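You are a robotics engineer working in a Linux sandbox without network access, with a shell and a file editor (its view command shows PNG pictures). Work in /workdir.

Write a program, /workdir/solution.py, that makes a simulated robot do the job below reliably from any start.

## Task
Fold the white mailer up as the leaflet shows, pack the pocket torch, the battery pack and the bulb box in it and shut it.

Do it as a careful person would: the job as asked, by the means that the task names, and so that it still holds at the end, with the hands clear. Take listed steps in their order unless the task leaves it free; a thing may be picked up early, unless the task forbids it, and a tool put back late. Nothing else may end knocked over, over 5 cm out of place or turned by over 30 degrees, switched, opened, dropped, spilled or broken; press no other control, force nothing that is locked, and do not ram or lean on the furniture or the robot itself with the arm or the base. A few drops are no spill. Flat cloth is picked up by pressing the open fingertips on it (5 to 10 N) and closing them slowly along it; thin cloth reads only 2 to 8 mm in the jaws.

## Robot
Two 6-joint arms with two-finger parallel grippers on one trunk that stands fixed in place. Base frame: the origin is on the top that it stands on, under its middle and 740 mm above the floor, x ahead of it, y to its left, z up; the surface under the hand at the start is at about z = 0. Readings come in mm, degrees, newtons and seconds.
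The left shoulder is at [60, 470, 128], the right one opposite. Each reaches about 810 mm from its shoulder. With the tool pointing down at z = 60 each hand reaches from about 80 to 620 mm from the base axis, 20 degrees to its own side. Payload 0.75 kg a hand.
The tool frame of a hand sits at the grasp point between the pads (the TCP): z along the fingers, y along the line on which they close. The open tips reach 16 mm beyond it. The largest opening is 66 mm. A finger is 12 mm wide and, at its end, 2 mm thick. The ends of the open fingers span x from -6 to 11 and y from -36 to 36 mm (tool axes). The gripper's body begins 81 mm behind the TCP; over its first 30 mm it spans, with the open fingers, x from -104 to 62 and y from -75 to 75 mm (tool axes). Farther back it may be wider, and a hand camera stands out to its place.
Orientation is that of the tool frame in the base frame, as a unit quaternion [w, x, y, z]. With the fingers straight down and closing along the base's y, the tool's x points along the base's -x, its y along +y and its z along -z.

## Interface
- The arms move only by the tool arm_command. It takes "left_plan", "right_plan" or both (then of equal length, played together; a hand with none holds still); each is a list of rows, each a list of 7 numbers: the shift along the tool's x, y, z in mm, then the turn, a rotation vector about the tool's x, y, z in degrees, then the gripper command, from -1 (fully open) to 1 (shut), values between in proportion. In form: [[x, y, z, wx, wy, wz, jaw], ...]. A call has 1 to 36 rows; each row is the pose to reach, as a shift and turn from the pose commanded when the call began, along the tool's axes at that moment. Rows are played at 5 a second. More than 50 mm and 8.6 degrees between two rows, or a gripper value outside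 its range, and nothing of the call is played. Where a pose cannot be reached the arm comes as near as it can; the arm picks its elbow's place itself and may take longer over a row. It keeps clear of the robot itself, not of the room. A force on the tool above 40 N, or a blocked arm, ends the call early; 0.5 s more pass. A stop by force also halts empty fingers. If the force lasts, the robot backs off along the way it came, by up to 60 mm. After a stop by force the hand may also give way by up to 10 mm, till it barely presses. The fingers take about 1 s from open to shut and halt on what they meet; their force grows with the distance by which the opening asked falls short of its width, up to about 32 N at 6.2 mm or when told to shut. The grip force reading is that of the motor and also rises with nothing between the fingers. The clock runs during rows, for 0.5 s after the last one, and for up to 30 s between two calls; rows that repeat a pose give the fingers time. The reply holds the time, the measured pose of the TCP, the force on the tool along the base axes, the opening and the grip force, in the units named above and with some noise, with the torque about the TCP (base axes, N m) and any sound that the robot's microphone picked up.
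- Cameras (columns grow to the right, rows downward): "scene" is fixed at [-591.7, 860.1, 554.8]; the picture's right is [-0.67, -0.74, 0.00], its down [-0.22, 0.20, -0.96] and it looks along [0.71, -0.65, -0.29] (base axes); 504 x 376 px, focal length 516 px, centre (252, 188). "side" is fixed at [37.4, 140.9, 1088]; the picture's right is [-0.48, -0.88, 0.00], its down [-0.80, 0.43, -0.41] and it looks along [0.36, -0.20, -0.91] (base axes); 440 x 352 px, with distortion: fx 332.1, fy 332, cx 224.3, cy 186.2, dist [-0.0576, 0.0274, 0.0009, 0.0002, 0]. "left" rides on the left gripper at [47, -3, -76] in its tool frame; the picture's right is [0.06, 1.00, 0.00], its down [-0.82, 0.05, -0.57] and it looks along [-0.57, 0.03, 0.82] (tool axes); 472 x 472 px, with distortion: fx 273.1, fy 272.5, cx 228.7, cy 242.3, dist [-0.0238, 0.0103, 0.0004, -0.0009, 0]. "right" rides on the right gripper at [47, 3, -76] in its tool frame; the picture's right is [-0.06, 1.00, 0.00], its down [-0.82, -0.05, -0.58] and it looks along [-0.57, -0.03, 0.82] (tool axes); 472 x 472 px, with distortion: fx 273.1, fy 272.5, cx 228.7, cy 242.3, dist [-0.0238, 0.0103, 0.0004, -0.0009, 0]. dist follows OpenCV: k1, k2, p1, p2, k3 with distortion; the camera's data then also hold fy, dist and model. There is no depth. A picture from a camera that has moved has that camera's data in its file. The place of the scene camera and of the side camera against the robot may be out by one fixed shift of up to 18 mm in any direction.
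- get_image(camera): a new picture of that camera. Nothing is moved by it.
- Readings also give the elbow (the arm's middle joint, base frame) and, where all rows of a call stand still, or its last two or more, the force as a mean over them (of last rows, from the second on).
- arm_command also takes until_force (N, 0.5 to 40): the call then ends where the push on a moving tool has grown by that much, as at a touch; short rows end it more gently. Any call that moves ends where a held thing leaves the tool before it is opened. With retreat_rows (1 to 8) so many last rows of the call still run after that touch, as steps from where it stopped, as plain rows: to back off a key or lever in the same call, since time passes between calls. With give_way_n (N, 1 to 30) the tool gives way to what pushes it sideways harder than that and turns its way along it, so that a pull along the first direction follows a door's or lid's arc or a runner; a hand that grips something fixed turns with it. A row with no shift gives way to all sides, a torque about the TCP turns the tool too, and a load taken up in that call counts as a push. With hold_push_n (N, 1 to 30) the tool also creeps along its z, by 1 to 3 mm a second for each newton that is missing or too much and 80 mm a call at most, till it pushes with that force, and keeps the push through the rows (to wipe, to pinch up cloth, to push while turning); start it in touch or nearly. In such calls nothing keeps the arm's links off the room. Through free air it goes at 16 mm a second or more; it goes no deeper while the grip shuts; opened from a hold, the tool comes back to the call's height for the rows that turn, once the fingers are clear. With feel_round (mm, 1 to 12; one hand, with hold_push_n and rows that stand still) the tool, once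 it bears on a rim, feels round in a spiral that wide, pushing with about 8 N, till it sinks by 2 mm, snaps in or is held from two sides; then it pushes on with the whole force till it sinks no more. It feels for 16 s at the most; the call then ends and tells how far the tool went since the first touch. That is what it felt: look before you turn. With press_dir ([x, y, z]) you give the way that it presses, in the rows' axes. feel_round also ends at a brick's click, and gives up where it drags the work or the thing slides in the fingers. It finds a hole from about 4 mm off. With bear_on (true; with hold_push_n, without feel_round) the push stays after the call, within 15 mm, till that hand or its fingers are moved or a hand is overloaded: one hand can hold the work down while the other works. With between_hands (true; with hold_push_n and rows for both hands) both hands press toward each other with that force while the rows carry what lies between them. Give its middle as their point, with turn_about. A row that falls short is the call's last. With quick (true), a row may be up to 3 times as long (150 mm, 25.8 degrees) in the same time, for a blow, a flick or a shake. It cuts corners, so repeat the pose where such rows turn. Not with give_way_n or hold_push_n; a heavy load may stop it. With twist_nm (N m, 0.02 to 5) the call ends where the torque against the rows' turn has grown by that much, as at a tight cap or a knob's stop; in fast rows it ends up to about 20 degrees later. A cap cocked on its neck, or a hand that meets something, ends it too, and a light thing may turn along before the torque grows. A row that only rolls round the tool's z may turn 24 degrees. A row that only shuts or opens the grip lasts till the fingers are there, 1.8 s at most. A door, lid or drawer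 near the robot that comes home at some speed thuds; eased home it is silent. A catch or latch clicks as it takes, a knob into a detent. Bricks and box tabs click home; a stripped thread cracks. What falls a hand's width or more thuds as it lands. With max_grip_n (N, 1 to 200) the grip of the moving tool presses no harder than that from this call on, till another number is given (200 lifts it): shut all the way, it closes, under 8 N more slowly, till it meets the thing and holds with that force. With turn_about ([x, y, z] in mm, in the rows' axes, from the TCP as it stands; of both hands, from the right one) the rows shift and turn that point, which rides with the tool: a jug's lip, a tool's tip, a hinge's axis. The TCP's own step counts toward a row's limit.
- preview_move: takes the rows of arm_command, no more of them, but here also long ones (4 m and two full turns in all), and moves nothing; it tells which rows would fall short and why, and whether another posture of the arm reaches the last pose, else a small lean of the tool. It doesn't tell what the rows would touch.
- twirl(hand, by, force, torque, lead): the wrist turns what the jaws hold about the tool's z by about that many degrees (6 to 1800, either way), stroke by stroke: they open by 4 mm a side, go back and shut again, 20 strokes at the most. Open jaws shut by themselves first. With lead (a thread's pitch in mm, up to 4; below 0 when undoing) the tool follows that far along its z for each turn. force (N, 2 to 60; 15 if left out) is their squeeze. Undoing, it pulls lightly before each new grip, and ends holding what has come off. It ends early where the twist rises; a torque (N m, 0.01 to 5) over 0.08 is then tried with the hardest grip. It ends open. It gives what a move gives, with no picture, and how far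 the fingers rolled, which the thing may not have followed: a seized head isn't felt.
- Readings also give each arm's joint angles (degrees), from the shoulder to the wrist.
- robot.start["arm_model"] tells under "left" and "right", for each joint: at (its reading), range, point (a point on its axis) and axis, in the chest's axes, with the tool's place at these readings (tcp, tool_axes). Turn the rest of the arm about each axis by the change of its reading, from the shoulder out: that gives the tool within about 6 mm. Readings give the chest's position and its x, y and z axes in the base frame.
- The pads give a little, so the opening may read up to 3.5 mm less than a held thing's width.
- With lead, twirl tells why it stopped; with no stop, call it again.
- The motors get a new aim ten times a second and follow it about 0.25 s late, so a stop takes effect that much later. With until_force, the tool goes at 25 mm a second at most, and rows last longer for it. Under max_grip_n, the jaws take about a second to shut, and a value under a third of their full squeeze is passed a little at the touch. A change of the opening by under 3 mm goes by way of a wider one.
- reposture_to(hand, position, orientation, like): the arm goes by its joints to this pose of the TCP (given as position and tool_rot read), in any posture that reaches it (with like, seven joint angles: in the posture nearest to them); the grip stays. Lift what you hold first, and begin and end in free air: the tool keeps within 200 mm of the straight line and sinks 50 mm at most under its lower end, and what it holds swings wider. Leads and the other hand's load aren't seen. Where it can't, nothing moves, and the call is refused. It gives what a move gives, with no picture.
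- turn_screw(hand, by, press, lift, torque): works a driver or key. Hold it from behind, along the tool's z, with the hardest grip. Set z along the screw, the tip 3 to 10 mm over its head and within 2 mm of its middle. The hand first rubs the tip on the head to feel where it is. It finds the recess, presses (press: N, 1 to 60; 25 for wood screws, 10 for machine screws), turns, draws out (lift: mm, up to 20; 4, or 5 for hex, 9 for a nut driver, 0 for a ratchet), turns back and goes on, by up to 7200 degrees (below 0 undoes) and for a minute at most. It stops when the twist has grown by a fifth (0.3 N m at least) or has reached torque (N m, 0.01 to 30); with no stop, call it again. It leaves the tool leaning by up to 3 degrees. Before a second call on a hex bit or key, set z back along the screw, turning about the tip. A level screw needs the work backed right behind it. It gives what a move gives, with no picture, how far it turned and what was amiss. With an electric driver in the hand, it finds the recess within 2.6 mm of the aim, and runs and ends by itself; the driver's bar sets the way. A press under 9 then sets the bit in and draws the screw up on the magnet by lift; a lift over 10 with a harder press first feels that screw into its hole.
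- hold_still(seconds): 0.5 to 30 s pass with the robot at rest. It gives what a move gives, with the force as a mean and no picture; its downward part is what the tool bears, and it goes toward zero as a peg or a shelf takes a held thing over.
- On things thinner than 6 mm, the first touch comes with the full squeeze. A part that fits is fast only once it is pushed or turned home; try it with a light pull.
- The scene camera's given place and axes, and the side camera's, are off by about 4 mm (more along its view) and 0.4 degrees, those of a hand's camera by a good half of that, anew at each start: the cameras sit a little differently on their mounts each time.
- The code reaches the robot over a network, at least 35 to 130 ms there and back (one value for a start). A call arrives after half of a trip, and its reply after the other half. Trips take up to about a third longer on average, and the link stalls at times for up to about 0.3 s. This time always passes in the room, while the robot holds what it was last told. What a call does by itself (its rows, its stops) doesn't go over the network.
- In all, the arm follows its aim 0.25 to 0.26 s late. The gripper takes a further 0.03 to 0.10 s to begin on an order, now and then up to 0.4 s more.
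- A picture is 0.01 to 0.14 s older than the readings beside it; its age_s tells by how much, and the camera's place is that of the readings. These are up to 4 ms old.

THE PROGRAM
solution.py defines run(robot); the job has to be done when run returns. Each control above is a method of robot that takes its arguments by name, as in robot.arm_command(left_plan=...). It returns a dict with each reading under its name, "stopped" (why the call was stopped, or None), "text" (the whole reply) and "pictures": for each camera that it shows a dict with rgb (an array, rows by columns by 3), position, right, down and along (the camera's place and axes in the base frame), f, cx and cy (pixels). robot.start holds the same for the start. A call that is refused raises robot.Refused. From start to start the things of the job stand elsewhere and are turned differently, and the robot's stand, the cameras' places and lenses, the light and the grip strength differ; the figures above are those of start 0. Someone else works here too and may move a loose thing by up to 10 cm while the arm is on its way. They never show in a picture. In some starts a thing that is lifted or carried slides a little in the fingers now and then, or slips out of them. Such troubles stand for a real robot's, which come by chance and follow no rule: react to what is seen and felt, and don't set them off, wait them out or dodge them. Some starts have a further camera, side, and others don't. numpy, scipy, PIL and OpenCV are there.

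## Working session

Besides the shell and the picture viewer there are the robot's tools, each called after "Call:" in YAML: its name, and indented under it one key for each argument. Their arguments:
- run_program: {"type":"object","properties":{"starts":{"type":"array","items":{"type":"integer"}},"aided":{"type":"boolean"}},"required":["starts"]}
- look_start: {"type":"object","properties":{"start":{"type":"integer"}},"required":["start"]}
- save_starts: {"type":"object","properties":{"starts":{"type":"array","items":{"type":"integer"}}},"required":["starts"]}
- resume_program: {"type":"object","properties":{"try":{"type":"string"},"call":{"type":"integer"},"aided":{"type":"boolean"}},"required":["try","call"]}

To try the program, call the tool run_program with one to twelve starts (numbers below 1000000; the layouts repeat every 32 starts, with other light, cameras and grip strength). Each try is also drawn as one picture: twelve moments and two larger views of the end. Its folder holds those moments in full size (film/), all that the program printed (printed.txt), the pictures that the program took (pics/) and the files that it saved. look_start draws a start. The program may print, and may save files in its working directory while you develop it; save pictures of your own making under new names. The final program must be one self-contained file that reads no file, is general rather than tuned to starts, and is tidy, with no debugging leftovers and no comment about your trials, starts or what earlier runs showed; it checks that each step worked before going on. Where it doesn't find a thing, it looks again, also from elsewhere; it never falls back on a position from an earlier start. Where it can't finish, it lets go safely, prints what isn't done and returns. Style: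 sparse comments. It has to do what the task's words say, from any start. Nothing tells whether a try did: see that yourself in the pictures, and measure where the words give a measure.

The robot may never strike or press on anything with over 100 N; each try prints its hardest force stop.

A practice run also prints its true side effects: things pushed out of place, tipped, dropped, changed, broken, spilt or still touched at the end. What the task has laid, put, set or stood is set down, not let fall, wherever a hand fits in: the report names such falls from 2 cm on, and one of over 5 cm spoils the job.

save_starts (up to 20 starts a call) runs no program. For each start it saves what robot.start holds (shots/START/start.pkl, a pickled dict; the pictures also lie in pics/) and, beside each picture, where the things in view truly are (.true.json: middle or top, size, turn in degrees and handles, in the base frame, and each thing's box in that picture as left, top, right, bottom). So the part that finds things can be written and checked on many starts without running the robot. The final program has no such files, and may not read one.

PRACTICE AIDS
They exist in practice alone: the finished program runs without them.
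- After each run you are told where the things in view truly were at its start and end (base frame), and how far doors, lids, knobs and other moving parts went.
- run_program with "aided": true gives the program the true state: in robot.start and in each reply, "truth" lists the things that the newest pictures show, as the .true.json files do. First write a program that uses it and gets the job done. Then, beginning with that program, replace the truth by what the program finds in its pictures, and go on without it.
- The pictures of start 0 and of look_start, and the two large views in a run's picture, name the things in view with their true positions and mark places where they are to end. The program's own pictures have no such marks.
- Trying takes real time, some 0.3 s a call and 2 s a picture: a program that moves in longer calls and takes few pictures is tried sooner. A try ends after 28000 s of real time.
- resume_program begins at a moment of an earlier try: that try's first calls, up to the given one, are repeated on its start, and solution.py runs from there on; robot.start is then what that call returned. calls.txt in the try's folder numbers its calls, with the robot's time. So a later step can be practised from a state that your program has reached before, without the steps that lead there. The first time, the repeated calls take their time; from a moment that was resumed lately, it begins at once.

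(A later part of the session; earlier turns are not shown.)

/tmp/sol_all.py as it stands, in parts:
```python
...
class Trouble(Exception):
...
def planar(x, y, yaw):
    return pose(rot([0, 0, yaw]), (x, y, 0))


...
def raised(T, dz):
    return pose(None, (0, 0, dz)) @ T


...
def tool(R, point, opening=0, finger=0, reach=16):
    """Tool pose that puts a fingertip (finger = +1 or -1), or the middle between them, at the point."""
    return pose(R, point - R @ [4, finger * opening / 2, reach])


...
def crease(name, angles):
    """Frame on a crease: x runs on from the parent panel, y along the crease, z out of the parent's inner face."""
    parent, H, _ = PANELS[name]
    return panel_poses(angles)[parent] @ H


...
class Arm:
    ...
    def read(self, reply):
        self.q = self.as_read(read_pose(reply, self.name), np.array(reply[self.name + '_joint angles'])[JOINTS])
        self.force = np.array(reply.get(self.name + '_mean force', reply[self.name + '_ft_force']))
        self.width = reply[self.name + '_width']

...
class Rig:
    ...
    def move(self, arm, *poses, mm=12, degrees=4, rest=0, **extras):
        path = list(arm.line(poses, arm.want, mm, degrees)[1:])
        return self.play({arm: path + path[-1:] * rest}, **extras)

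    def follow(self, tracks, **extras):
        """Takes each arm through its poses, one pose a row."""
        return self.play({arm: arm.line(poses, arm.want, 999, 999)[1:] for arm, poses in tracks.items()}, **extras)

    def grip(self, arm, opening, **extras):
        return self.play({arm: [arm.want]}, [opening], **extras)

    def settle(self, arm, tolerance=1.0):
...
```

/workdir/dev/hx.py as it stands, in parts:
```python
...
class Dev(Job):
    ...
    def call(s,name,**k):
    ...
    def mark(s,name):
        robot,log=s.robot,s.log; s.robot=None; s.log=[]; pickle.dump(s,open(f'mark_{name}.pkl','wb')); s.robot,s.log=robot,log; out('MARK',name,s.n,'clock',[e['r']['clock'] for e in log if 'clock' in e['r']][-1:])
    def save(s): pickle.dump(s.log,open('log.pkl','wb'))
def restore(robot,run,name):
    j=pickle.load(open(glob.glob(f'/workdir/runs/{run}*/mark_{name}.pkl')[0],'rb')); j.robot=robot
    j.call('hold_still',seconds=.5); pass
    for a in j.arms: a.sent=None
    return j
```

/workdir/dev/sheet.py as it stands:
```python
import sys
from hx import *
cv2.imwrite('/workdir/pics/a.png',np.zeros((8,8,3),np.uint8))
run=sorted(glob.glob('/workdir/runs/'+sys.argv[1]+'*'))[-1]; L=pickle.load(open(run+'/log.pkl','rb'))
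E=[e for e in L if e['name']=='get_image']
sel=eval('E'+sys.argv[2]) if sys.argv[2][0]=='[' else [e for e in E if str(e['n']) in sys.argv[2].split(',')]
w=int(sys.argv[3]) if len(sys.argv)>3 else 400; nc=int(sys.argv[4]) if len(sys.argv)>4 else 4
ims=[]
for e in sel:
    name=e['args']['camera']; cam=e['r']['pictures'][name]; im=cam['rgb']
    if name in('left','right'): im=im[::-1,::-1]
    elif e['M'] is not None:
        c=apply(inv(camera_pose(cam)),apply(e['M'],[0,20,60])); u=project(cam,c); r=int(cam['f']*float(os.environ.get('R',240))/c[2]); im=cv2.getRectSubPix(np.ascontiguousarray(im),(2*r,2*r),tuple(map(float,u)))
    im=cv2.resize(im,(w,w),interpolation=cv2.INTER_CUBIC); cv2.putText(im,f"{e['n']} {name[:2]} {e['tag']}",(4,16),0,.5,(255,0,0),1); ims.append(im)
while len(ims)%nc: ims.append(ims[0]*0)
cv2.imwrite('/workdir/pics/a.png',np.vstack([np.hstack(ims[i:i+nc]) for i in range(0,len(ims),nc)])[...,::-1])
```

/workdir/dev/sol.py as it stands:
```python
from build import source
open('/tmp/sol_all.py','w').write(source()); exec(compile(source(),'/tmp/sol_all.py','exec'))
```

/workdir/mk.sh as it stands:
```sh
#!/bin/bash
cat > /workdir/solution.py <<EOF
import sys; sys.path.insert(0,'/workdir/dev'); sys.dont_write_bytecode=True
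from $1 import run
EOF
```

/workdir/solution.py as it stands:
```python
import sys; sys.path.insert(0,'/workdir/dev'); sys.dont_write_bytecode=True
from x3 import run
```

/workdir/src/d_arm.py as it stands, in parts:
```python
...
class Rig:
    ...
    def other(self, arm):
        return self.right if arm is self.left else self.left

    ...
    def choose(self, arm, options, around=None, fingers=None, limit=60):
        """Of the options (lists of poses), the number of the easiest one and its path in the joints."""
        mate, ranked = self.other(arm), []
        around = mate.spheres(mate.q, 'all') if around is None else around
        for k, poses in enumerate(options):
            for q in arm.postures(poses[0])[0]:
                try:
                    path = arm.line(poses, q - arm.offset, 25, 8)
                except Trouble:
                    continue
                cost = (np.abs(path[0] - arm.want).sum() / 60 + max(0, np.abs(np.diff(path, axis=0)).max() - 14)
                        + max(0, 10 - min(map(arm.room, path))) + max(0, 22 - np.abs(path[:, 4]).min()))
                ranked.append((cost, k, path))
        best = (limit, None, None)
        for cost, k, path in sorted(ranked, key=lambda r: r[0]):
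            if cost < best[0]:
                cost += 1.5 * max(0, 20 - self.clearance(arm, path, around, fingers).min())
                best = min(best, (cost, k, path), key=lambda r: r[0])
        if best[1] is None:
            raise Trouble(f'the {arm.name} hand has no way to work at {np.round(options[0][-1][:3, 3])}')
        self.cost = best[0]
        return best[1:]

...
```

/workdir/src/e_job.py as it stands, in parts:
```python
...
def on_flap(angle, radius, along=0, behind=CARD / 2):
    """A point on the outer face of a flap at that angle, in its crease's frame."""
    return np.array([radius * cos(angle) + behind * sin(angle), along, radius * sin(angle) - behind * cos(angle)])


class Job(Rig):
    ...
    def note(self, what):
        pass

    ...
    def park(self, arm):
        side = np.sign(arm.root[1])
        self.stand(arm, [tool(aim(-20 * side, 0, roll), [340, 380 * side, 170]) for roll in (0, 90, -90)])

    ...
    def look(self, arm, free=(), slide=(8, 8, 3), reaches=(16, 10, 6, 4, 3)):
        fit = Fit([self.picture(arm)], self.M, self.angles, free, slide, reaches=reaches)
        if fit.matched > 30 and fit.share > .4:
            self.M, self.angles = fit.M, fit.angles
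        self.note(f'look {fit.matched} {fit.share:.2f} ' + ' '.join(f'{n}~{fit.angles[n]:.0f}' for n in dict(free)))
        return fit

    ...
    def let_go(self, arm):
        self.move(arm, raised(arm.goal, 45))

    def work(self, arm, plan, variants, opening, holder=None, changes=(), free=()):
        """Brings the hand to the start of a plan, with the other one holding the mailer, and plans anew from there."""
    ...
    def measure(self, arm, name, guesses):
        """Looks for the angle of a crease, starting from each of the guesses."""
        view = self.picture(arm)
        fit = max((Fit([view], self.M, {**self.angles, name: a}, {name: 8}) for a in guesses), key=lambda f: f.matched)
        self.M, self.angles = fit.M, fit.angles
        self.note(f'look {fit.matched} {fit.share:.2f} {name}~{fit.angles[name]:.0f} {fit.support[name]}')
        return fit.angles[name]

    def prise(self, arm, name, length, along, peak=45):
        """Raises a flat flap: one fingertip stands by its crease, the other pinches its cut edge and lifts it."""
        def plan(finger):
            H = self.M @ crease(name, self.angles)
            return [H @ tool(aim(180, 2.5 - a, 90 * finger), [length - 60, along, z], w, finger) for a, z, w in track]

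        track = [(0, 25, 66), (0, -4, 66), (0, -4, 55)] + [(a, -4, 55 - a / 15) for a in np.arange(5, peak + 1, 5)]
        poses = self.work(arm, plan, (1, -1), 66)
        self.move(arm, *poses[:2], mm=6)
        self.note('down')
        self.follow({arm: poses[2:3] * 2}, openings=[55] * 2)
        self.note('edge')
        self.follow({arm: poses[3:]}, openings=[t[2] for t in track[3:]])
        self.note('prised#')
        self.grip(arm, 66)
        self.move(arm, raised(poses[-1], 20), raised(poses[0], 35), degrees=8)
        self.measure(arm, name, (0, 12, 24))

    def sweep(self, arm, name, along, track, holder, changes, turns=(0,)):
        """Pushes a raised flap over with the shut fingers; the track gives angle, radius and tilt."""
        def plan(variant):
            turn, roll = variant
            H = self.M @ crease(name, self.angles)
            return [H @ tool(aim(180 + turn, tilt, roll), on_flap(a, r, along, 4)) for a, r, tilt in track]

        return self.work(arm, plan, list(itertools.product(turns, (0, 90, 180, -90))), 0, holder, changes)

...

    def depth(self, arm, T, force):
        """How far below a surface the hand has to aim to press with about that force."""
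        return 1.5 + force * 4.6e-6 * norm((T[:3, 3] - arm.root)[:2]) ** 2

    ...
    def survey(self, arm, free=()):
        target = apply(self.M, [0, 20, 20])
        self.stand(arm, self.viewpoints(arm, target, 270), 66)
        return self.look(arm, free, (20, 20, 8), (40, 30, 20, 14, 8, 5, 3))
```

Call:
resume_program:
  try: "019_start2"
  call: 41
  aided: true

```text
start 2: the program ran to its end; ended at 98 s after 42 calls; force stops 0; side effects: none; picture: runs/022_start2/film.png
truly, at the start (base frame, mm): white mailer middle [247.0, -228.0, 2.0], turned -22.0 degrees; pocket torch middle [390.0, 185.0, 9.0], turned -54.0 degrees; white mailer inside top [249.0, -225.0, 3.0], turned -22.0 degrees; battery pack middle [231.0, -447.0, 8.0], turned 1.0 degrees; bulb box middle [353.0, -453.0, 8.0], turned 112.0 degrees; white mailer tuck flap middle [340.0, -2.0, 2.0], turned to -0.0 degrees (shut 90.0, open 0.0); white mailer lid middle [311.0, -74.0, 2.0], turned to -0.0 degrees (shut 90.0, open 0.0); white mailer left lid wing middle [218.0, -36.0, 2.0], turned to 0.0 degrees (shut 90.0, open 0.0); white mailer back wall middle [279.0, -150.0, 2.0], turned to -0.0 degrees (shut 90.0, open 0.0); white mailer left back ear middle [179.0, -111.0, 2.0], turned to 0.0 degrees (shut 90.0, open 0.0); white mailer right lid wing middle [403.0, -112.0, 2.0], turned to 0.0 degrees (shut 90.0, open 0.0); white mailer right front ear middle [316.0, -346.0, 2.0], turned to -0.0 degrees (shut 90.0, open 0.0); white mailer right back ear middle [379.0, -193.0, 2.0], turned to 0.0 degrees (shut 90.0, open 0.0); white mailer right inner wall middle [422.0, -300.0, 2.0], turned to 0.0 degrees (shut 90.0, open 0.0); white mailer right wall top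 middle [391.0, -287.0, 2.0], turned to 0.0 degrees (shut 90.0, open 0.0); white mailer right outer wall middle [358.0, -274.0, 2.0], turned to -0.0 degrees (shut 90.0, open 0.0)
truly, at the end (base frame, mm): white mailer middle [226.0, -173.0, 2.0], turned -12.0 degrees; pocket torch middle [390.0, 185.0, 9.0], turned -54.0 degrees; white mailer inside top [227.0, -169.0, 3.0], turned -12.0 degrees; battery pack middle [231.0, -447.0, 8.0], turned 1.0 degrees; bulb box middle [353.0, -453.0, 8.0], turned 112.0 degrees; white mailer tuck flap middle [277.0, 67.0, 2.0], turned to 0.0 degrees (shut 90.0, open 0.0); white mailer lid middle [261.0, -10.0, 2.0], turned to -0.0 degrees (shut 90.0, open 0.0); white mailer right lid wing middle [359.0, -31.0, 2.0], turned to 0.1 degrees (shut 90.0, open 0.0); white mailer left lid wing middle [163.0, 11.0, 2.0], turned to 0.1 degrees (shut 90.0, open 0.0); white mailer back wall middle [244.0, -90.0, 2.0], turned to 0.0 degrees (shut 90.0, open 0.0); lamp module middle [258.0, 285.0, 8.0], turned -90.0 degrees; white mailer right front ear middle [314.0, -276.0, 2.0], turned to 0.0 degrees (shut 90.0, open 0.0); reflector cup middle [328.0, 285.0, 12.0], turned -90.0 degrees; white mailer right back ear middle [349.0, -114.0, 2.0], turned to 0.0 degrees (shut 90.0, open 0.0); white mailer left back ear middle [138.0, -69.0, 2.0], turned to 0.0 degrees (shut 90.0, open 0.0); lens disc middle [408.0, 285.0, 9.0], turned -90.0 degrees
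truly, parts that move: white mailer tuck flap turns from 90 (shut) to 0 (open) degrees: -0 at the start, -0 to 0.1 on the way, 0 at the end; white mailer lid turns from 90 (shut) to 0 (open) degrees: -0 at the start, -0.1 to -0 on the way, -0 at the end; white mailer left lid wing turns from 90 (shut) to 0 (open) degrees: 0 at the start, 0 to 0.1 on the way, 0.1 at the end; white mailer back wall turns from 90 (shut) to 0 (open) degrees: -0 at the start, -0 to -0 on the way, 0 at the end; white mailer left back ear turns from 90 (shut) to 0 (open) degrees: 0 at the start, 0 to 0 on the way, 0 at the end; white mailer right lid wing turns from 90 (shut) to 0 (open) degrees: 0 at the start, 0 to 0.1 on the way, 0.1 at the end; white mailer right front ear turns from 90 (shut) to 0 (open) degrees: -0 at the start, -0 to -0 on the way, 0 at the end; white mailer right back ear turns from 90 (shut) to 0 (open) degrees: 0 at the start, 0 to 0 on the way, 0 at the end
```

```bash
cd /workdir; cat runs/022*/dbg.txt; python3 dev/sheet.py 022 '[1:4]' 472 3
```

```text
 43 work -1 cost 3: M(2,2,-1)
 48 look 69 0.93 : M(-1,2,0)
 49 down w65.9 g0.0 [array([280.7,   1.6]), array([214.9,   6.6])]: M(-1,2,0) l(0,248,4) e(0,1,9) F(-2,0,18)
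 51 edge w52.6 g5.9 [array([280.6,   1.5]), array([228.1,   4.3])]: M(-1,1,0) l(1,254,3) e(1,12,7) F(-13,19,20)
 53 lift w49.6 g0.0 [array([268.8,   4. ]), array([219.2,   4.3])]: M(-1,-7,-1) l(4,244,4) e(4,1,7) F(-2,6,7)
 54 lift w49.6 g0.1 [array([268.7,   6.5]), array([219.2,   4.2])]: M(-1,-7,-1) l(4,244,5) e(4,1,6) F(-3,7,6)
 55 lift w49.6 g0.2 [array([268.7,   9. ]), array([219.3,   4.2])]: M(-1,-7,-1) l(4,244,7) e(4,2,6) F(-3,6,6)
 57 lift w49.3 g0.1 [array([268. ,  12.2]), array([219.4,   4.1])]: M(-1,-7,-1) l(4,244,8) e(4,2,6) F(-2,6,5)
 58 lift w49.3 g0.1 [array([265.8,  21. ]), array([219.3,   4.5])]: M(-1,-7,-1) l(4,243,13) e(4,2,6) F(-3,6,4)
 59 lift w49.4 g0.0 [array([262.1,  29.4]), array([219.2,   4.9])]: M(-1,-7,-1) l(3,241,17) e(3,2,5) F(-4,7,2)
 60 lift w49.4 g0.0 [array([256.4,  36.6]), array([218.5,   5. ])]: M(-1,-7,0) l(2,237,21) e(2,2,5) F(-5,9,2)
 63 look 17 0.23 tuck~-1 (np.int64(7), np.int64(45)): M(-1,-8,0)
 63 work -1 cost 0: M(-1,-8,0)
 68 look 70 0.99 : M(-1,1,0)
 69 down w66.1 g0.3 [array([278.7,   1.4]), array([213. ,   8.8])]: M(-1,1,0) l(0,246,5) e(0,-1,11) F(-2,4,21)
 71 edge w48.8 g7.9 [array([278.1,   1.3]), array([229.5,   5.5])]: M(-1,1,0) l(1,254,3) e(1,11,9) F(-16,23,24)
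 73 lift w44.6 g0.1 [array([265.1,   3.7]), array([220.5,   4.2])]: M(-1,-8,-1) l(5,243,4) e(5,0,6) F(-4,6,8)
 74 lift w44.4 g0.1 [array([264.8,   6. ]), array([220.4,   4. ])]: M(-1,-8,-1) l(5,243,5) e(5,0,6) F(-5,7,10)
 75 lift w44.6 g0.0 [array([264.7,   8.4]), array([220.4,   4.1])]: M(-1,-8,-1) l(4,243,6) e(4,0,6) F(-4,7,8)
 77 lift w44.7 g0.0 [array([264.5,  11.6]), array([220.4,   4.2])]: M(-1,-8,-1) l(4,242,8) e(4,0,6) F(-2,7,7)
 78 lift w44.7 g0.3 [array([262.3,  19.3]), array([220.2,   4.3])]: M(-1,-8,-1) l(4,241,12) e(4,0,5) F(-3,8,6)
 79 lift w45.2 g0.0 [array([259.3,  26.9]), array([220.1,   4.5])]: M(-1,-8,-1) l(4,240,16) e(3,1,4) F(-4,9,4)
 80 lift w45.2 g0.0 [array([254.7,  33.5]), array([219.9,   4.6])]: M(-1,-8,-1) l(4,237,19) e(4,1,3) F(-5,10,3)
 83 look 16 0.20 tuck~-2 (np.int64(7), np.int64(45)): M(-1,-9,0)
```

View /workdir/pics/a.png

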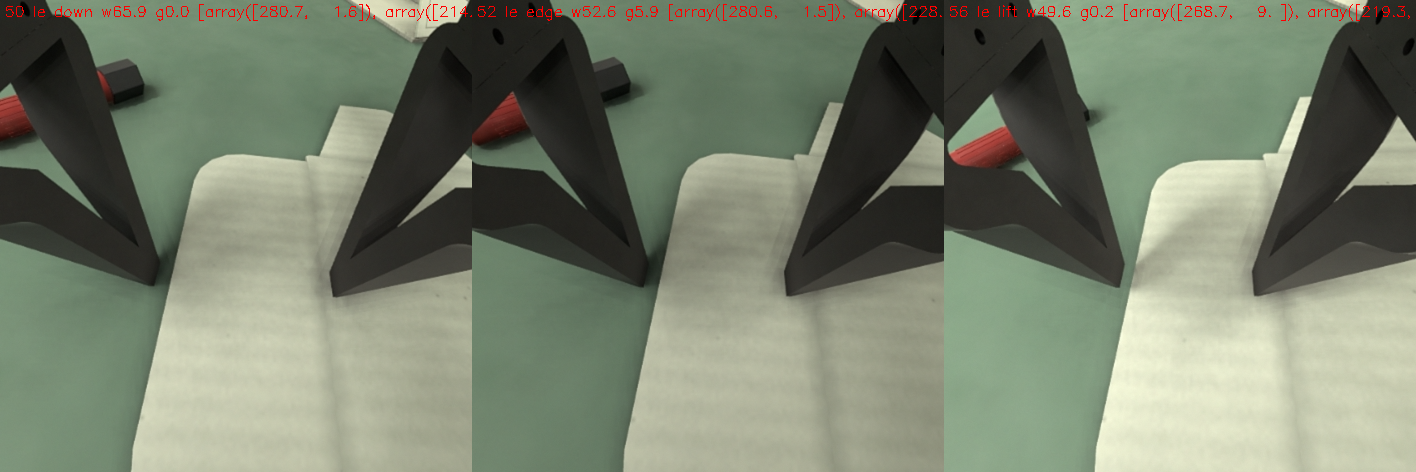

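```bash
cd /workdir; python3 - <<'E'
p='src/e_job.py'; s=open(p).read()
a=s.index("    def prise(self"); b=s.index("    def sweep(self")
s=s[:a]+'''    def prise(self, arm, name, length, along, peak=50):
        """Raises a flat flap: one fingertip stands by its crease, the other pinches its cut edge and lifts it."""
        def plan(finger):
            H = self.M @ crease(name, self.angles)
            return [H @ tool(aim(180, tilt - a, 90 * finger), [length - 60, along, z], w, finger) for a, z, w in track]

        track = [(0, 25, 66), (0, -4, 66), (0, -4, 58), (0, -4, 55), (.5, -4, 54), (1, -4, 54)]
        track += [(a, -4, 54 - a / 15) for a in np.linspace(4, peak, 9)]
        for tilt in (1.6, 2.4, .8):
            poses = self.work(arm, plan, (1, -1), 66)
            self.move(arm, *poses[:2], mm=6)
            self.follow({arm: poses[2:]}, openings=[t[2] for t in track[2:]])
            self.note('prised')
            self.grip(arm, 66)
            self.move(arm, raised(poses[-1], 20), raised(poses[0], 45), degrees=8)
            self.settle(arm, 3)
            if self.measure(arm, name, (0, 12, 24)) > 9:
                return
        raise Trouble(f'the {name} flap does not come up')

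'''+s[b:]
s=s.replace("{name: 8}) for a in guesses)","{name: 8}, (12, 12, 4), reaches=(30, 20, 12, 6, 4, 3)) for a in guesses)")
s=s.replace("{fit.support[name]}","{np.array(fit.support[name])}")
open(p,'w').write(s)
E
./mk.sh x2; cat dev/x2.py
```

```text
from hx import *
def run(robot):
    j=restore(robot,'019','placed'); L,R=j.arms
    try:
        j.turn(planar(215,-125,0)); j.park(L); j.survey(R)
        j.prise(R,'front',62.5,40); j.park(R)
        j.prise(L,'tuck',56.8,0); j.mark('prised')
        j.fold_back(); j.park(L); j.survey(R,{'back':10,'lid':15}); j.mark('back')
    finally: j.save()
```

Call:
resume_program:
  try: "019_start2"
  call: 41
  aided: true

```text
start 2: the program ran to its end; ended at 159 s after 76 calls; force stops 0; side effects: none; picture: runs/023_start2/film.png
truly, at the start (base frame, mm): white mailer middle [247.0, -228.0, 2.0], turned -22.0 degrees; pocket torch middle [390.0, 185.0, 9.0], turned -54.0 degrees; white mailer inside top [249.0, -225.0, 3.0], turned -22.0 degrees; battery pack middle [231.0, -447.0, 8.0], turned 1.0 degrees; bulb box middle [353.0, -453.0, 8.0], turned 112.0 degrees; white mailer tuck flap middle [340.0, -2.0, 2.0], turned to -0.0 degrees (shut 90.0, open 0.0); white mailer lid middle [311.0, -74.0, 2.0], turned to -0.0 degrees (shut 90.0, open 0.0); white mailer left lid wing middle [218.0, -36.0, 2.0], turned to 0.0 degrees (shut 90.0, open 0.0); white mailer back wall middle [279.0, -150.0, 2.0], turned to -0.0 degrees (shut 90.0, open 0.0); white mailer left back ear middle [179.0, -111.0, 2.0], turned to 0.0 degrees (shut 90.0, open 0.0); white mailer right lid wing middle [403.0, -112.0, 2.0], turned to 0.0 degrees (shut 90.0, open 0.0); white mailer right front ear middle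 [316.0, -346.0, 2.0], turned to -0.0 degrees (shut 90.0, open 0.0); white mailer right back ear middle [379.0, -193.0, 2.0], turned to 0.0 degrees (shut 90.0, open 0.0); white mailer right inner wall middle [422.0, -300.0, 2.0], turned to 0.0 degrees (shut 90.0, open 0.0); white mailer right wall top middle [391.0, -287.0, 2.0], turned to 0.0 degrees (shut 90.0, open 0.0); white mailer right outer wall middle [358.0, -274.0, 2.0], turned to -0.0 degrees (shut 90.0, open 0.0)
truly, at the end (base frame, mm): white mailer middle [232.0, -150.0, 2.0], turned 0.0 degrees; pocket torch middle [390.0, 185.0, 9.0], turned -54.0 degrees; white mailer inside top [232.0, -146.0, 3.0], turned 0.0 degrees; battery pack middle [231.0, -447.0, 8.0], turned 1.0 degrees; bulb box middle [353.0, -453.0, 8.0], turned 112.0 degrees; white mailer tuck flap middle [232.0, -76.0, 152.0], turned to -2.7 degrees (shut 90.0, open 0.0); white mailer lid middle [233.0, -55.0, 76.0], turned to 82.4 degrees (shut 90.0, open 0.0); reflector cup middle [328.0, 360.0, 12.0], turned -90.0 degrees; white mailer left lid wing middle [132.0, -54.0, 76.0], turned to -1.1 degrees (shut 90.0, open 0.0); reflector cup middle [328.0, 435.0, 12.0], turned -90.0 degrees; white mailer front wall middle [231.0, -233.0, 10.0], turned to 15.7 degrees (shut 90.0, open 0.0); lens disc middle [408.0, 360.0, 9.0], turned -90.0 degrees; white mailer left front ear middle [123.0, -231.0, 10.0], turned to 0.3 degrees (shut 90.0, open 0.0); lens disc middle [408.0, 435.0, 9.0], turned -90.0 degrees; lamp module middle [258.0, 360.0, 8.0], turned -90.0 degrees; reflector cup middle [328.0, 285.0, 12.0], turned -90.0 degrees
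truly, parts that move: white mailer tuck flap turns from 90 (shut) to 0 (open) degrees: -0 at the start, -15.3 to 49.9 on the way, -2.7 at the end; white mailer lid turns from 90 (shut) to 0 (open) degrees: -0 at the start, -0.4 to 140.4 on the way, 82.4 at the end; white mailer left lid wing turns from 90 (shut) to 0 (open) degrees: 0 at the start, -10.9 to 0.2 on the way, -1.1 at the end; white mailer back wall turns from 90 (shut) to 0 (open) degrees: -0 at the start, -0.1 to 63.3 on the way, 24.4 at the end; white mailer left back ear turns from 90 (shut) to 0 (open) degrees: 0 at the start, 0 to 0.1 on the way, 0 at the end; white mailer right lid wing turns from 90 (shut) to 0 (open) degrees: 0 at the start, -6.2 to 0.2 on the way, -1.3 at the end; white mailer right front ear turns from 90 (shut) to 0 (open) degrees: -0 at the start, -0 to 0.3 on the way, 0.3 at the end; white mailer right back ear turns from 90 (shut) to 0 (open) degrees: 0 at the start, 0 to 0.1 on the way, 0.1 at the end
```

```bash
cd /workdir; cat runs/023*/dbg.txt; python3 dev/sheet.py 023 '[-12:]' 330 4
```

```text
 42 work ((0, 245), (-108, -80)): M(2,2,-1)
 47 slid: M(5,-2,-3) r(-108,-79,2) e(1,4,4) F(1,4,4)
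 52 look 379 1.00 : M(2,0,0)
 52 work 1 cost 5: M(2,0,0)
 57 look 104 0.89 : M(1,2,0)
 59 prised: front=50 M(5,10,0) r(43,-67,28) e(3,5,12) F(0,-1,18)
 62 look 79 0.99 front~18 [1 1]: front=18 M(1,1,1)
 63 work -1 cost 4: M(1,1,1)
 68 look 70 0.97 : M(-1,1,0)
 70 prised: M(1,-4,0) l(2,230,23) e(1,-1,7) F(-3,9,5)
 73 look 67 0.97 tuck~-0 [43 45]: M(0,2,0)
 73 work -1 cost 0: M(0,2,0)
 77 look 70 0.99 : M(-1,1,0)
 79 prised: tuck=50 M(2,-6,0) l(3,230,25) e(3,-1,9) F(-3,7,8)
 82 look 67 0.99 tuck~21 [43 44]: tuck=21 M(1,2,0)
MARK prised 82 clock [114.7]
 82 work (0, -90) cost 3: M(1,2,0)
 87 hold 90 25 180 cost 2: M(2,3,0) r(176,3,7) e(1,2,8) F(-1,-2,10)
 93 look 95 0.86 : M(-1,2,0)
 96 back (20, 192, 48): lid=7 tuck=30 M(7,-14,2) l(40,236,62) e(0,1,-1) F(4,-4,-2)
 98 back (60, 160, 55): back=44 lid=13 tuck=25 M(6,-19,4) l(43,139,138) e(3,3,0) F(-5,7,0)
100 back (88, 85, 55): back=27 lid=91 tuck=22 M(6,-21,4) l(44,60,92) e(3,1,6) F(-3,7,4)
102 back (110, 50, 55.0): back=18 lid=131 M(6,-21,4) l(45,41,56) e(4,2,6) F(-2,6,3)
104 back (130, 50, 50.0): back=35 lid=136 M(6,-21,4) l(46,25,51) e(6,2,8) F(-3,8,4)
106 back (150, 50, 45.0): back=41 lid=138 w-=-4 M(6,-21,4) l(44,8,47) e(4,-3,17) F(-3,6,6)
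108 back (170, 50, 40.0): back=53 tuck=13 w+=-4 w-=-8 M(6,-21,4) l(45,-3,39) e(5,-6,25) F(-4,7,10)
110 back (190, 50, 35.0): back=63 front=14 lid=140 tuck=-15 w+=-6 w-=-11 M(6,-21,4) l(46,-10,29) e(6,-12,32) F(-2,3,12)
112 back done: back=24 lid=82 tuck=-3 w+=-1 w-=-1 M(4,-13,3) l(39,193,116) e(-1,-1,1) F(4,-5,-1)
117 look 225 0.61 back~65 lid~2: M(2,1,0)
MARK back 117 clock [158.9]
```

View /workdir/pics/a.png

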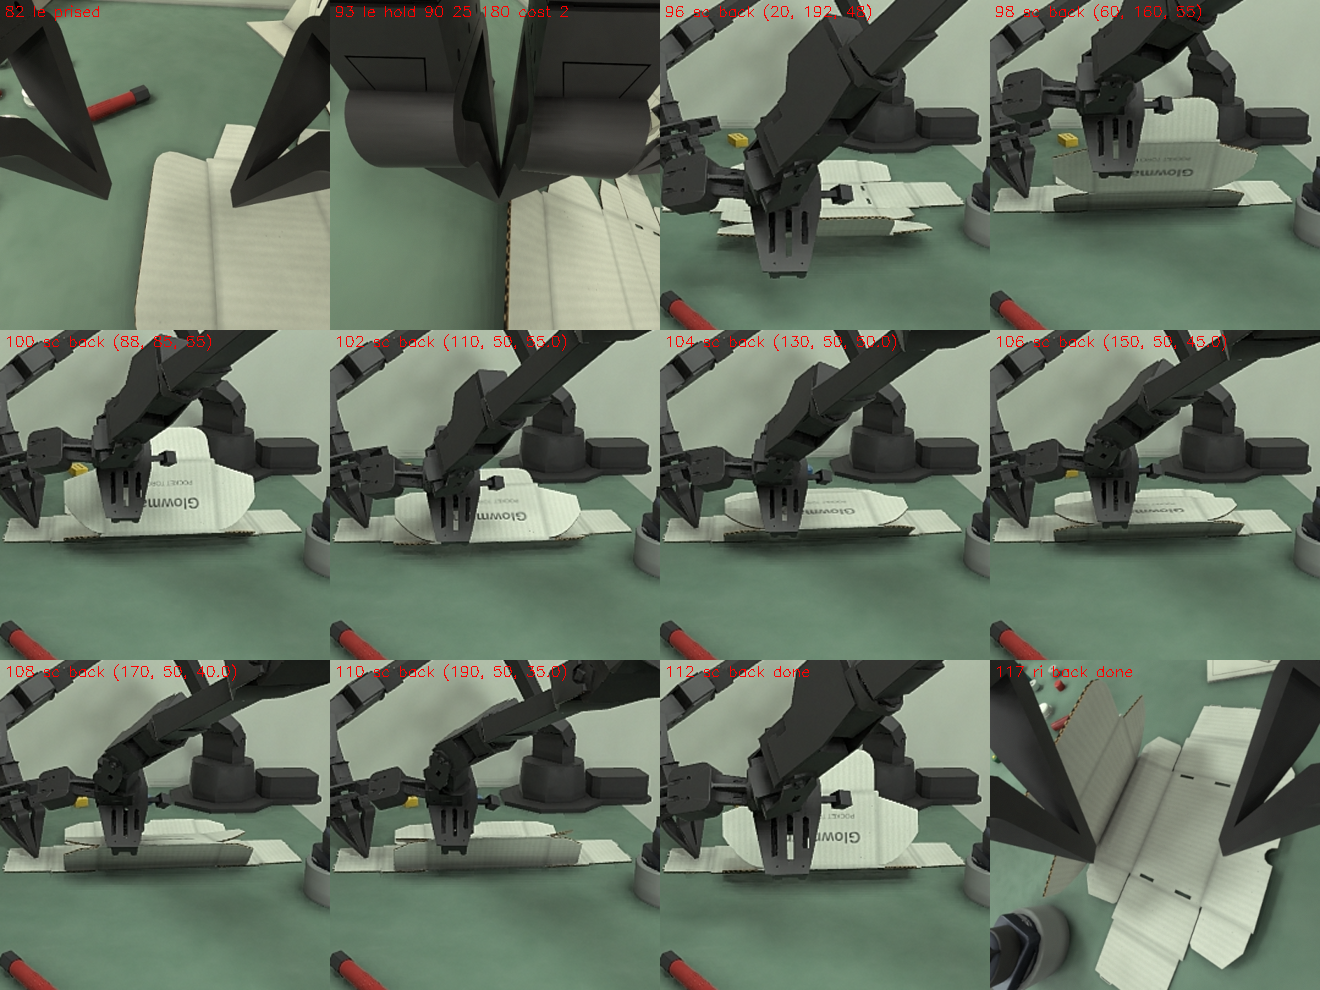

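```bash
cd /workdir; sed -i 's/for tilt in (1.6, 2.4, .8):/for tilt in (2.4, 2.9, 1.9, 2.4):/' src/e_job.py; cat > dev/x3.py <<'E'
from hx import *
def run(robot):
    j=restore(robot,'019','placed'); L,R=j.arms
    try:
        j.prise(R,'front',62.5,40)
        track=[(30,100,45),(2.5,80,45),(2.5,50,45)]+[(a,50,45) for a in range(10,191,10)]
        poses=j.sweep(R,'front',30,track,[(0,120)],[{'front':90}])
        P=lambda a:poses[2+a//10]
        j.move(R,*poses[:3],mm=6); j.note('under')
        for A,dwell in ((70,0),(70,15),(110,0),(110,3),(110,15),(150,0),(150,10),(190,0),(190,10)):
            j.move(R,*[P(a) for a in range(10,A+1,10)],mm=15); j.note(f'at {A}'+'#'*(dwell==0))
            if dwell: j.call('hold_still',seconds=dwell); j.note(f'dwelt {dwell}')
            j.move(R,*[P(a) for a in range(A,9,-10)],mm=15,rest=1); j.note('rel')
        j.call('hold_still',seconds=20); j.note('rest#')
        H=j.M@crease('front',j.angles); R0=inv(H)[:3,:3]@poses[3][:3,:3]
        Q=lambda a,r=50:H@tool(R0,on_flap(a,r,30,-4))
        j.move(R,Q(40,100),Q(90,100),Q(135,100),Q(135,55))
        for A in (70,50,30,10,0):
            j.move(R,*[Q(a,55) for a in range(130,A-1,-10)],mm=15); j.note(f'rev {A}')
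            j.move(R,*[Q(a,55) for a in range(A,131,10)],mm=15,rest=1); j.note('rel')
    finally: j.save()
E
./mk.sh x3; cd dev; python3 fk.py x3 2 'at,rel,dw,rev'
```

```text
 42 work 1 cost 3:
 47 prised: r(40,-72,16) e(0,0,0) F(1,-2,-1)
 49 work (0, 90) cost 25:
 51 hold 0 25 270 cost 3: l(0,120,-2) e(0,0,0) F(0,-1,-3)
 55 under: r(30,-103,0) e(0,0,0) F(1,-2,-1)
 84 rest: r(30,-102,6) e(0,0,0) F(1,-2,-1)
time 115 cpu 1
```

Call:
resume_program:
  try: "019_start2"
  call: 41
  aided: true

```text
start 2: the program ran to its end; ended at 256 s after 60 calls; force stops 1, the hardest at 40 N; side effects: mailer back is still touched; picture: runs/024_start2/film.png
truly, at the start (base frame, mm): white mailer middle [247.0, -228.0, 2.0], turned -22.0 degrees; pocket torch middle [390.0, 185.0, 9.0], turned -54.0 degrees; white mailer inside top [249.0, -225.0, 3.0], turned -22.0 degrees; battery pack middle [231.0, -447.0, 8.0], turned 1.0 degrees; bulb box middle [353.0, -453.0, 8.0], turned 112.0 degrees; white mailer tuck flap middle [340.0, -2.0, 2.0], turned to -0.0 degrees (shut 90.0, open 0.0); white mailer lid middle [311.0, -74.0, 2.0], turned to -0.0 degrees (shut 90.0, open 0.0); white mailer left lid wing middle [218.0, -36.0, 2.0], turned to 0.0 degrees (shut 90.0, open 0.0); white mailer back wall middle [279.0, -150.0, 2.0], turned to -0.0 degrees (shut 90.0, open 0.0); white mailer left back ear middle [179.0, -111.0, 2.0], turned to 0.0 degrees (shut 90.0, open 0.0); white mailer right lid wing middle [403.0, -112.0, 2.0], turned to 0.0 degrees (shut 90.0, open 0.0); white mailer right front ear middle [316.0, -346.0, 2.0], turned to -0.0 degrees (shut 90.0, open 0.0); white mailer right back ear middle [379.0, -193.0, 2.0], turned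 to 0.0 degrees (shut 90.0, open 0.0); white mailer right inner wall middle [422.0, -300.0, 2.0], turned to 0.0 degrees (shut 90.0, open 0.0); white mailer right wall top middle [391.0, -287.0, 2.0], turned to 0.0 degrees (shut 90.0, open 0.0); white mailer right outer wall middle [358.0, -274.0, 2.0], turned to -0.0 degrees (shut 90.0, open 0.0)
truly, at the end (base frame, mm): white mailer middle [239.0, -122.0, 2.0], turned -10.0 degrees; pocket torch middle [390.0, 185.0, 9.0], turned -54.0 degrees; white mailer inside top [239.0, -118.0, 3.0], turned -10.0 degrees; battery pack middle [231.0, -447.0, 8.0], turned 1.0 degrees; bulb box middle [353.0, -453.0, 8.0], turned 112.0 degrees; white mailer back wall middle [253.0, -39.0, 2.0], turned to -0.0 degrees (shut 90.0, open 0.0); white mailer lid middle [267.0, 43.0, 2.0], turned to 0.2 degrees (shut 90.0, open 0.0); white mailer front wall middle [225.0, -202.0, 12.0], turned to 20.4 degrees (shut 90.0, open 0.0); white mailer right front ear middle [332.0, -219.0, 12.0], turned to 0.1 degrees (shut 90.0, open 0.0); white mailer right back ear middle [359.0, -58.0, 2.0], turned to 0.1 degrees (shut 90.0, open 0.0); white mailer left back ear middle [146.0, -22.0, 2.0], turned to 0.2 degrees (shut 90.0, open 0.0); white mailer right outer wall middle [357.0, -142.0, 2.0], turned to 0.0 degrees (shut 90.0, open 0.0); white mailer right lid wing middle [365.0, 26.0, 2.0], turned to 0.2 degrees (shut 90.0, open 0.0); white mailer left lid wing middle [168.0, 59.0, 2.0], turned to 0.2 degrees (shut 90.0, open 0.0); white mailer tuck flap middle [280.0, 120.0, 2.0], turned to -0.0 degrees (shut 90.0, open 0.0); white mailer right wall top middle [391.0, -147.0, 2.0], turned to -0.0 degrees (shut 90.0, open 0.0)
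truly, parts that move: white mailer tuck flap turns from 90 (shut) to 0 (open) degrees: -0 at the start, -0 to -0 on the way, -0 at the end; white mailer lid turns from 90 (shut) to 0 (open) degrees: -0 at the start, -0 to 0.8 on the way, 0.2 at the end; white mailer left lid wing turns from 90 (shut) to 0 (open) degrees: 0 at the start, 0 to 0.2 on the way, 0.2 at the end; white mailer back wall turns from 90 (shut) to 0 (open) degrees: -0 at the start, -0.1 to 5.4 on the way, -0 at the end; white mailer left back ear turns from 90 (shut) to 0 (open) degrees: 0 at the start, 0 to 0.3 on the way, 0.2 at the end; white mailer right lid wing turns from 90 (shut) to 0 (open) degrees: 0 at the start, 0 to 0.2 on the way, 0.2 at the end; white mailer right front ear turns from 90 (shut) to 0 (open) degrees: -0 at the start, -0 to 0.1 on the way, 0.1 at the end; white mailer right back ear turns from 90 (shut) to 0 (open) degrees: 0 at the start, 0 to 0.1 on the way, 0.1 at the end
```

```bash
cd /workdir; cat runs/024*/dbg.txt
```

```text
 42 work 1 cost 3: M(2,2,-1)
 47 look 102 0.89 : M(2,3,0)
 49 prised: front=48 M(4,10,0) r(43,-68,28) e(2,4,12) F(1,0,17)
 52 look 89 0.99 front~13 [4 4]: front=14 M(3,2,0)
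 52 work (0, 90) cost 25: M(3,2,0)
 56 hold 0 25 270 cost 3: M(3,1,0) l(2,117,4) e(2,-2,6) F(0,1,7)
 59 look 129 0.94 : M(2,2,0)
  60 !! stopped in row 12 (right hand): the force on the tool passed its limit at 40 N (the readings are from after the stop); the commanded pose is now the measured one
 60 under: M(2,2,0) r(28,-132,2) e(0,0,0) F(-2,0,1)
 63 at 70: back=5 front=42 M(3,19,1) t6 r(32,-76,46) e(1,-3,-1) F(2,-6,-2)
 64 rel: back=0 front=21 M(2,20,1) r(28,-103,4) e(-2,-1,-2) F(0,1,2)
 65 at 70: M(2,20,1) r(29,-74,48) e(-1,0,1) F(-1,-1,-4)
 66 dwelt 15: M(2,20,1) r(30,-72,50) e(0,2,2) F(1,0,-3)
 67 rel: M(2,20,1) r(28,-103,5) e(-2,-1,-1) F(-1,2,3)
 69 at 110: M(2,20,1) r(29,-40,49) e(-1,-1,-1) F(-2,-4,2)
 70 rel: M(2,20,1) r(28,-105,4) e(-2,-3,-2) F(0,1,2)
 71 at 110: M(2,20,1) r(28,-41,49) e(-1,-2,-1) F(-1,-4,2)
 72 dwelt 3: M(2,20,1) r(29,-40,49) e(-1,-1,-1) F(-2,-3,2)
 73 rel: M(2,20,1) r(28,-104,4) e(-2,-2,-2) F(0,2,3)
 74 at 110: M(2,20,1) r(29,-40,48) e(-1,-1,-1) F(-2,-3,2)
 75 dwelt 15: M(2,20,1) r(30,-38,49) e(0,1,-1) F(-2,-2,0)
 76 rel: M(2,20,1) r(29,-104,5) e(-1,-1,-1) F(0,1,4)
 78 at 150: M(2,20,1) r(30,-13,28) e(0,-2,-2) F(-1,-4,2)
 79 rel: M(2,20,1) r(28,-103,4) e(-2,-1,-3) F(1,2,2)
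 80 at 150: M(2,20,1) r(29,-13,28) e(-1,-2,-2) F(-1,-3,2)
 81 dwelt 10: M(2,20,1) r(29,-11,29) e(-1,0,-1) F(-1,-3,2)
 82 rel: M(2,20,1) r(28,-104,5) e(-2,-1,-2) F(0,1,2)
 84 at 190: M(3,20,1) r(32,1,3) e(1,4,6) F(1,-1,11)
 85 rel: M(3,20,1) r(29,-104,6) e(-1,-1,0) F(0,1,3)
 86 at 190: M(3,20,1) r(30,1,3) e(0,4,6) F(-1,0,10)
 87 dwelt 10: M(3,20,1) r(30,1,3) e(0,4,6) F(0,-1,11)
 88 rel: M(3,20,1) r(29,-104,5) e(-1,-2,-1) F(0,2,4)
 90 rest: M(3,20,1) r(27,-106,4) e(-3,-3,-3) F(0,1,2)
 92 rev 70: M(3,20,1) r(29,-67,55) e(-1,0,1) F(1,4,-1)
 93 rel: M(3,20,1) r(29,-14,39) e(-1,0,-2) F(-1,-4,1)
 94 rev 50: M(3,20,1) r(29,-85,47) e(-1,0,1) F(0,3,2)
 95 rel: M(3,20,1) r(30,-15,39) e(0,-1,-2) F(-1,-5,1)
 96 rev 30: M(3,20,1) r(28,-100,32) e(-2,-1,0) F(0,1,4)
 97 rel: M(3,20,1) r(29,-14,38) e(-1,0,-3) F(-2,-4,2)
 98 rev 10: M(3,20,1) r(29,-107,14) e(-1,-1,-1) F(0,1,2)
 99 rel: M(3,20,1) r(30,-14,40) e(0,0,-1) F(-1,-4,2)
100 rev 0: M(3,20,1) r(28,-108,4) e(-2,-1,-2) F(0,2,3)
101 rel: M(3,20,1) r(28,-15,40) e(-1,-1,-1) F(-2,-3,2)
```

```bash
cd /workdir; cat > /tmp/chain.py <<'E'
import numpy as np
from scipy.optimize import fsolve
k=1.1*np.array([.17,.154,.144]); Ls=np.array([.063,.1017,.045]); W=4.7*np.array([.016,.0222,.0078]); C=np.array([.031,.05,.028])
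def res(x,b,g,p0):
    th=np.r_[b,x[:2]]; F=x[2]; a=np.radians(np.cumsum(th)); e=np.c_[np.cos(a),np.sin(a)]
    P=np.r_[[[0,0]],np.cumsum(e*Ls[:,None],0)]; f=F*np.array([np.cos(a[2]+np.radians(90-g)),np.sin(a[2]+np.radians(90-g))])
    p=np.maximum(p0,.55*(th-9)); G=P[:3]+e*C[:,None]
    r=[(P[3]-P[i])[0]*f[1]-(P[3]-P[i])[1]*f[0]-(W[i:]*(G[i:,0]-P[i,0])).sum()-k[i]*np.radians(th[i]-p[i]) for i in range(3)]
    return np.array(r)*100,P[3]
for g in (0,25,45):
    x=[0,25,.2]; print('gamma',g)
    for b in (1,10,20,35,50,65,80,95,110):
        x=fsolve(lambda x:res(x,b,g,np.array([0,0,25]))[0],x); P=res(x,b,g,np.array([0,0,25]))[1]*1e3
        print(b,np.round(x,1),'ang',round(np.degrees(np.arctan2(P[1],P[0]))),'r',round(np.hypot(*P)))
E
python3 /tmp/chain.py
```

```text
gamma 0
1 [ 2.5 26.8  0.1] ang 8 r 206
10 [10.3 29.3  0.3] ang 23 r 203
20 [20.2 30.9  0.4] ang 41 r 199
35 [39.4 33.8  0.5] ang 70 r 188
50 [74.  39.1  0.9] ang 112 r 157
65 [71.8 37.5  0.9] ang 125 r 160
80 [69.1 36.1  0.9] ang 138 r 164
95 [66.9 34.3  0.9] ang 151 r 167
110 [63.1 33.4  1. ] ang 163 r 171
gamma 25
1 [ 2.4 26.4  0.1] ang 8 r 206
10 [ 9.  28.4  0.3] ang 22 r 204
20 [17.2 29.5  0.3] ang 38 r 201
35 [30.9 31.2  0.4] ang 63 r 194
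50 [47.4 33.2  0.5] ang 91 r 183
65 [72.9 36.3  0.7] ang 126 r 160
80 [92.7 38.3  1. ] ang 158 r 139
95 [88.8 37.   1. ] ang 169 r 144
110 [84.6 35.7  1. ] ang -180 r 149
gamma 45
1 [ 2.3 26.2  0.1] ang 8 r 206
10 [ 8.5 27.8  0.3] ang 22 r 204
20 [15.4 28.7  0.3] ang 37 r 202
35 [27.1 29.9  0.4] ang 60 r 197
50 [39.9 31.1  0.5] ang 85 r 189
65 [54.5 32.5  0.6] ang 111 r 178
80 [74.4 34.5  0.8] ang 142 r 160
95 [99.7 36.9  1.1] ang 179 r 132
110 [96.3 35.8  1.1] ang -169 r 136/tmp/chain.py:13: RuntimeWarning: The iteration is not making good progress, as measured by the 
 improvement from the last ten iterations.
  x=fsolve(lambda x:res(x,b,g,np.array([0,0,25]))[0],x); P=res(x,b,g,np.array([0,0,25]))[1]*1e3
/tmp/chain.py:13: RuntimeWarning: The iteration is not making good progress, as measured by the 
 improvement from the last five Jacobian evaluations.
  x=fsolve(lambda x:res(x,b,g,np.array([0,0,25]))[0],x); P=res(x,b,g,np.array([0,0,25]))[1]*1e3
```

```bash
cd /workdir; python3 - <<'E'
p='src/e_job.py'; s=open(p).read()
a=s.index("    def sweep(self"); b=s.index("    def depth(self")
s=s[:a]+'''    def sweep(self, arm, name, along, track, opening, holder, changes, turns=(0, 20, -20)):
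        """Poses that push a raised flap over with a fingertip; the track gives its angle, radius and tilt."""
        def plan(variant):
            turn, finger = variant
            H = self.M @ crease(name, self.angles)
            return [H @ tool(aim(180 + turn, tilt, 90 * finger), np.maximum(on_flap(a, r, along, 3), [-999, -999, 3]), opening, -finger)
                    for a, r, tilt in track]

        return self.work(arm, plan, list(itertools.product(turns, (1, -1))), opening, holder, changes)

    def fold_front(self, arm):
        self.prise(arm, 'front', 62.5, 40, 58)
        track = [(25, 85, 40), (0, 75, 40), (0, 53, 40)] + [(a, 53 - a / 25, 40) for a in range(15, 181, 15)]
        poses = self.sweep(arm, 'front', 40, track, 66, [(-45, 35), (-60, 35), (0, 40)], [{'front': a} for a in (60, 120, 175)])
        self.move(arm, *poses[:3], mm=6)
        self.note('under')
        self.move(arm, *poses[3:], mm=10, rest=2)
        self.note('over#')
        self.move(arm, *poses[:5:-1], mm=15)
        self.move(arm, raised(poses[0], 50))
        self.angles['front'] = 85
        self.note('front done#')
        self.let_go(self.other(arm))

    def fold_back(self):
        arm, holder = self.left, self.right
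        self.prise(arm, 'tuck', 56.8, 0, 58)
        track = [(10, 240, 40), (0, 230, 40), (2, 205, 40), (8, 205, 40), (22, 202, 40), (40, 198, 40), (63, 191, 40), (90, 179, 40),
                 (110, 168, 35), (126, 157, 30), (140, 147, 25)]
        spots = [(140, -25), (140, 0), (175, 0)]
        poses = self.sweep(arm, 'back', 30, track, 66, spots, [{'back': a, 'lid': b} for a, b in ((35, 35), (50, 55), (65, 72), (110, 39), (130, 39), (170, -40))])
        self.move(arm, *poses[:3], mm=6)
        self.note('under')
        for i in range(3, len(poses), 2):
            self.move(arm, *poses[i:i + 2], mm=15)
            self.note(f'lid {track[i + 1]}#')
        self.move(arm, *poses[:5:-1], mm=25)
        self.move(arm, raised(poses[0], 110), rest=1)
        self.angles.update(back=33, lid=39)
        self.note('lid done#')
        self.look(arm, {'back': 8, 'lid': 10, 'tuck': 8}, reaches=(40, 30, 20, 12, 6, 4, 3))
        track = [(20, 130, 55), (5, 90, 55), (8, 50, 55)] + [(a, 50 - a / 40, 55) for a in range(30, 181, 15)]
        poses = self.sweep(arm, 'back', 30, track, 0, None, (), (0,))
        self.move(arm, *poses[:3], mm=8)
        self.note('under#')
        for i in range(3, len(poses), 2):
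            self.move(arm, *poses[i:i + 2], mm=10)
            self.note(f'back {track[min(i + 1, len(track) - 1)]}#')
        self.move(arm, *poses[:5:-1], mm=15)
        self.move(arm, raised(poses[0], 30), rest=1)
        self.angles.update(back=88, lid=-10)
        self.note('back done#')
        self.let_go(holder)

'''+s[b:]
open(p,'w').write(s)
p='src/d_arm.py'; s=open(p).read()
s=s.replace("max(0, 22 - np.abs(path[:, 4]).min())","max(0, 14 - np.abs(path[:, 4]).min())")
open(p,'w').write(s)
E
cat > dev/x2.py <<'E'
from hx import *
def run(robot):
    j=restore(robot,'019','placed'); L,R=j.arms
    try:
        j.turn(planar(225,-110,0)); j.park(L); j.survey(R)
        j.fold_front(R); j.park(R); j.mark('front')
        j.fold_back(); j.park(L); j.survey(R,{'back':10,'lid':15}); j.mark('back')
    finally: j.save()
E
./mk.sh x2; cd dev; python3 fk.py x2 2 'back (,lid ('
```

```text
 42 work ((0, 245), (-108, -80)):
 47 slid: r(-109,-83,-2) e(0,0,0) F(0,-3,-1)
 52 work -1 cost 26:
 57 prised: r(40,-69,18) e(0,0,0) F(0,-3,-1)
 59 work (20, 1) cost 3:
 61 hold 0 25 270 cost 3: l(-45,35,-2) e(0,0,0) F(0,-1,-3)
 65 under: r(31,-82,26) e(0,0,0) F(0,-3,-1)
 67 over: r(31,17,26) e(0,0,0) F(0,-3,-1)
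 70 front done: r(31,-107,106) e(0,0,0) F(0,-3,-1)
MARK front 72 clock [51.4]
 72 work -1 cost 28:
 78 prised: l(0,228,18) e(0,0,0) F(0,-1,-3)Traceback (most recent call last):
  File "/workdir/dev/fk.py", line 23, in <module>
    f=Fake(int(sys.argv[2])); t=time.time(); importlib.import_module(sys.argv[1]).run(f); print('time',round(f.t),'cpu',round(time.time()-t))
                                             ~~~~~~~~~~~~~~~~~~~~~~~~~~~~~~~~~~~~~~~~^^^
  File "/workdir/dev/x2.py", line 7, in run
    j.fold_back(); j.park(L); j.survey(R,{'back':10,'lid':15}); j.mark('back')
    ~~~~~~~~~~~^^
  File "/tmp/sol_all.py", line 814, in fold_back
    poses = self.sweep(arm, 'back', 30, track, 66, spots, [{'back': a, 'lid': b} for a, b in ((35, 35), (50, 55), (65, 72), (110, 39), (130, 39), (170, -40))])
  File "/tmp/sol_all.py", line 792, in sweep
    return self.work(arm, plan, list(itertools.product(turns, (1, -1))), opening, holder, changes)
           ~~~~~~~~~^^^^^^^^^^^^^^^^^^^^^^^^^^^^^^^^^^^^^^^^^^^^^^^^^^^^^^^^^^^^^^^^^^^^^^^^^^^^^^
  File "/tmp/sol_all.py", line 746, in work
    k, path = self.choose(arm, [plan(v) for v in variants], np.zeros((0, 4)) if holder else None)
              ~~~~~~~~~~~^^^^^^^^^^^^^^^^^^^^^^^^^^^^^^^^^^^^^^^^^^^^^^^^^^^^^^^^^^^^^^^^^^^^^^^^
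  File "/tmp/sol_all.py", line 516, in choose
    raise Trouble(f'the {arm.name} hand has no way to work at {np.round(options[0][-1][:3, 3])}')
sol.Trouble: the left hand has no way to work at [ 191. -191.  127.]
```

```bash
cd /workdir; sed -i 's/(110, 168, 35), (126, 157, 30), (140, 147, 25)/(110, 168, 42), (126, 157, 46), (140, 147, 50)/' src/e_job.py; cd dev; python3 fk.py x2 2 'back (,lid (' | tail -n 12
```

```text
 83 hold 90 25 90 cost 2: r(175,0,-2) e(0,0,0) F(0,-3,-1)
 86 under: l(-39,234,27) e(0,0,0) F(0,-1,-3)
 97 lid done: l(-39,266,171) e(0,0,0) F(0,-1,-3)
 98 work (0, -1) cost 45:
   close 102 left -7
   close 103 left -7
103 under: l(-30,102,5) e(0,0,0) F(0,-1,-3)
   close 114 left -8
   close 115 left -8
118 back done: l(-30,176,73) e(0,0,0) F(0,-1,-3)
MARK back 124 clock [117.00000000000001]
time 117 cpu 1
```

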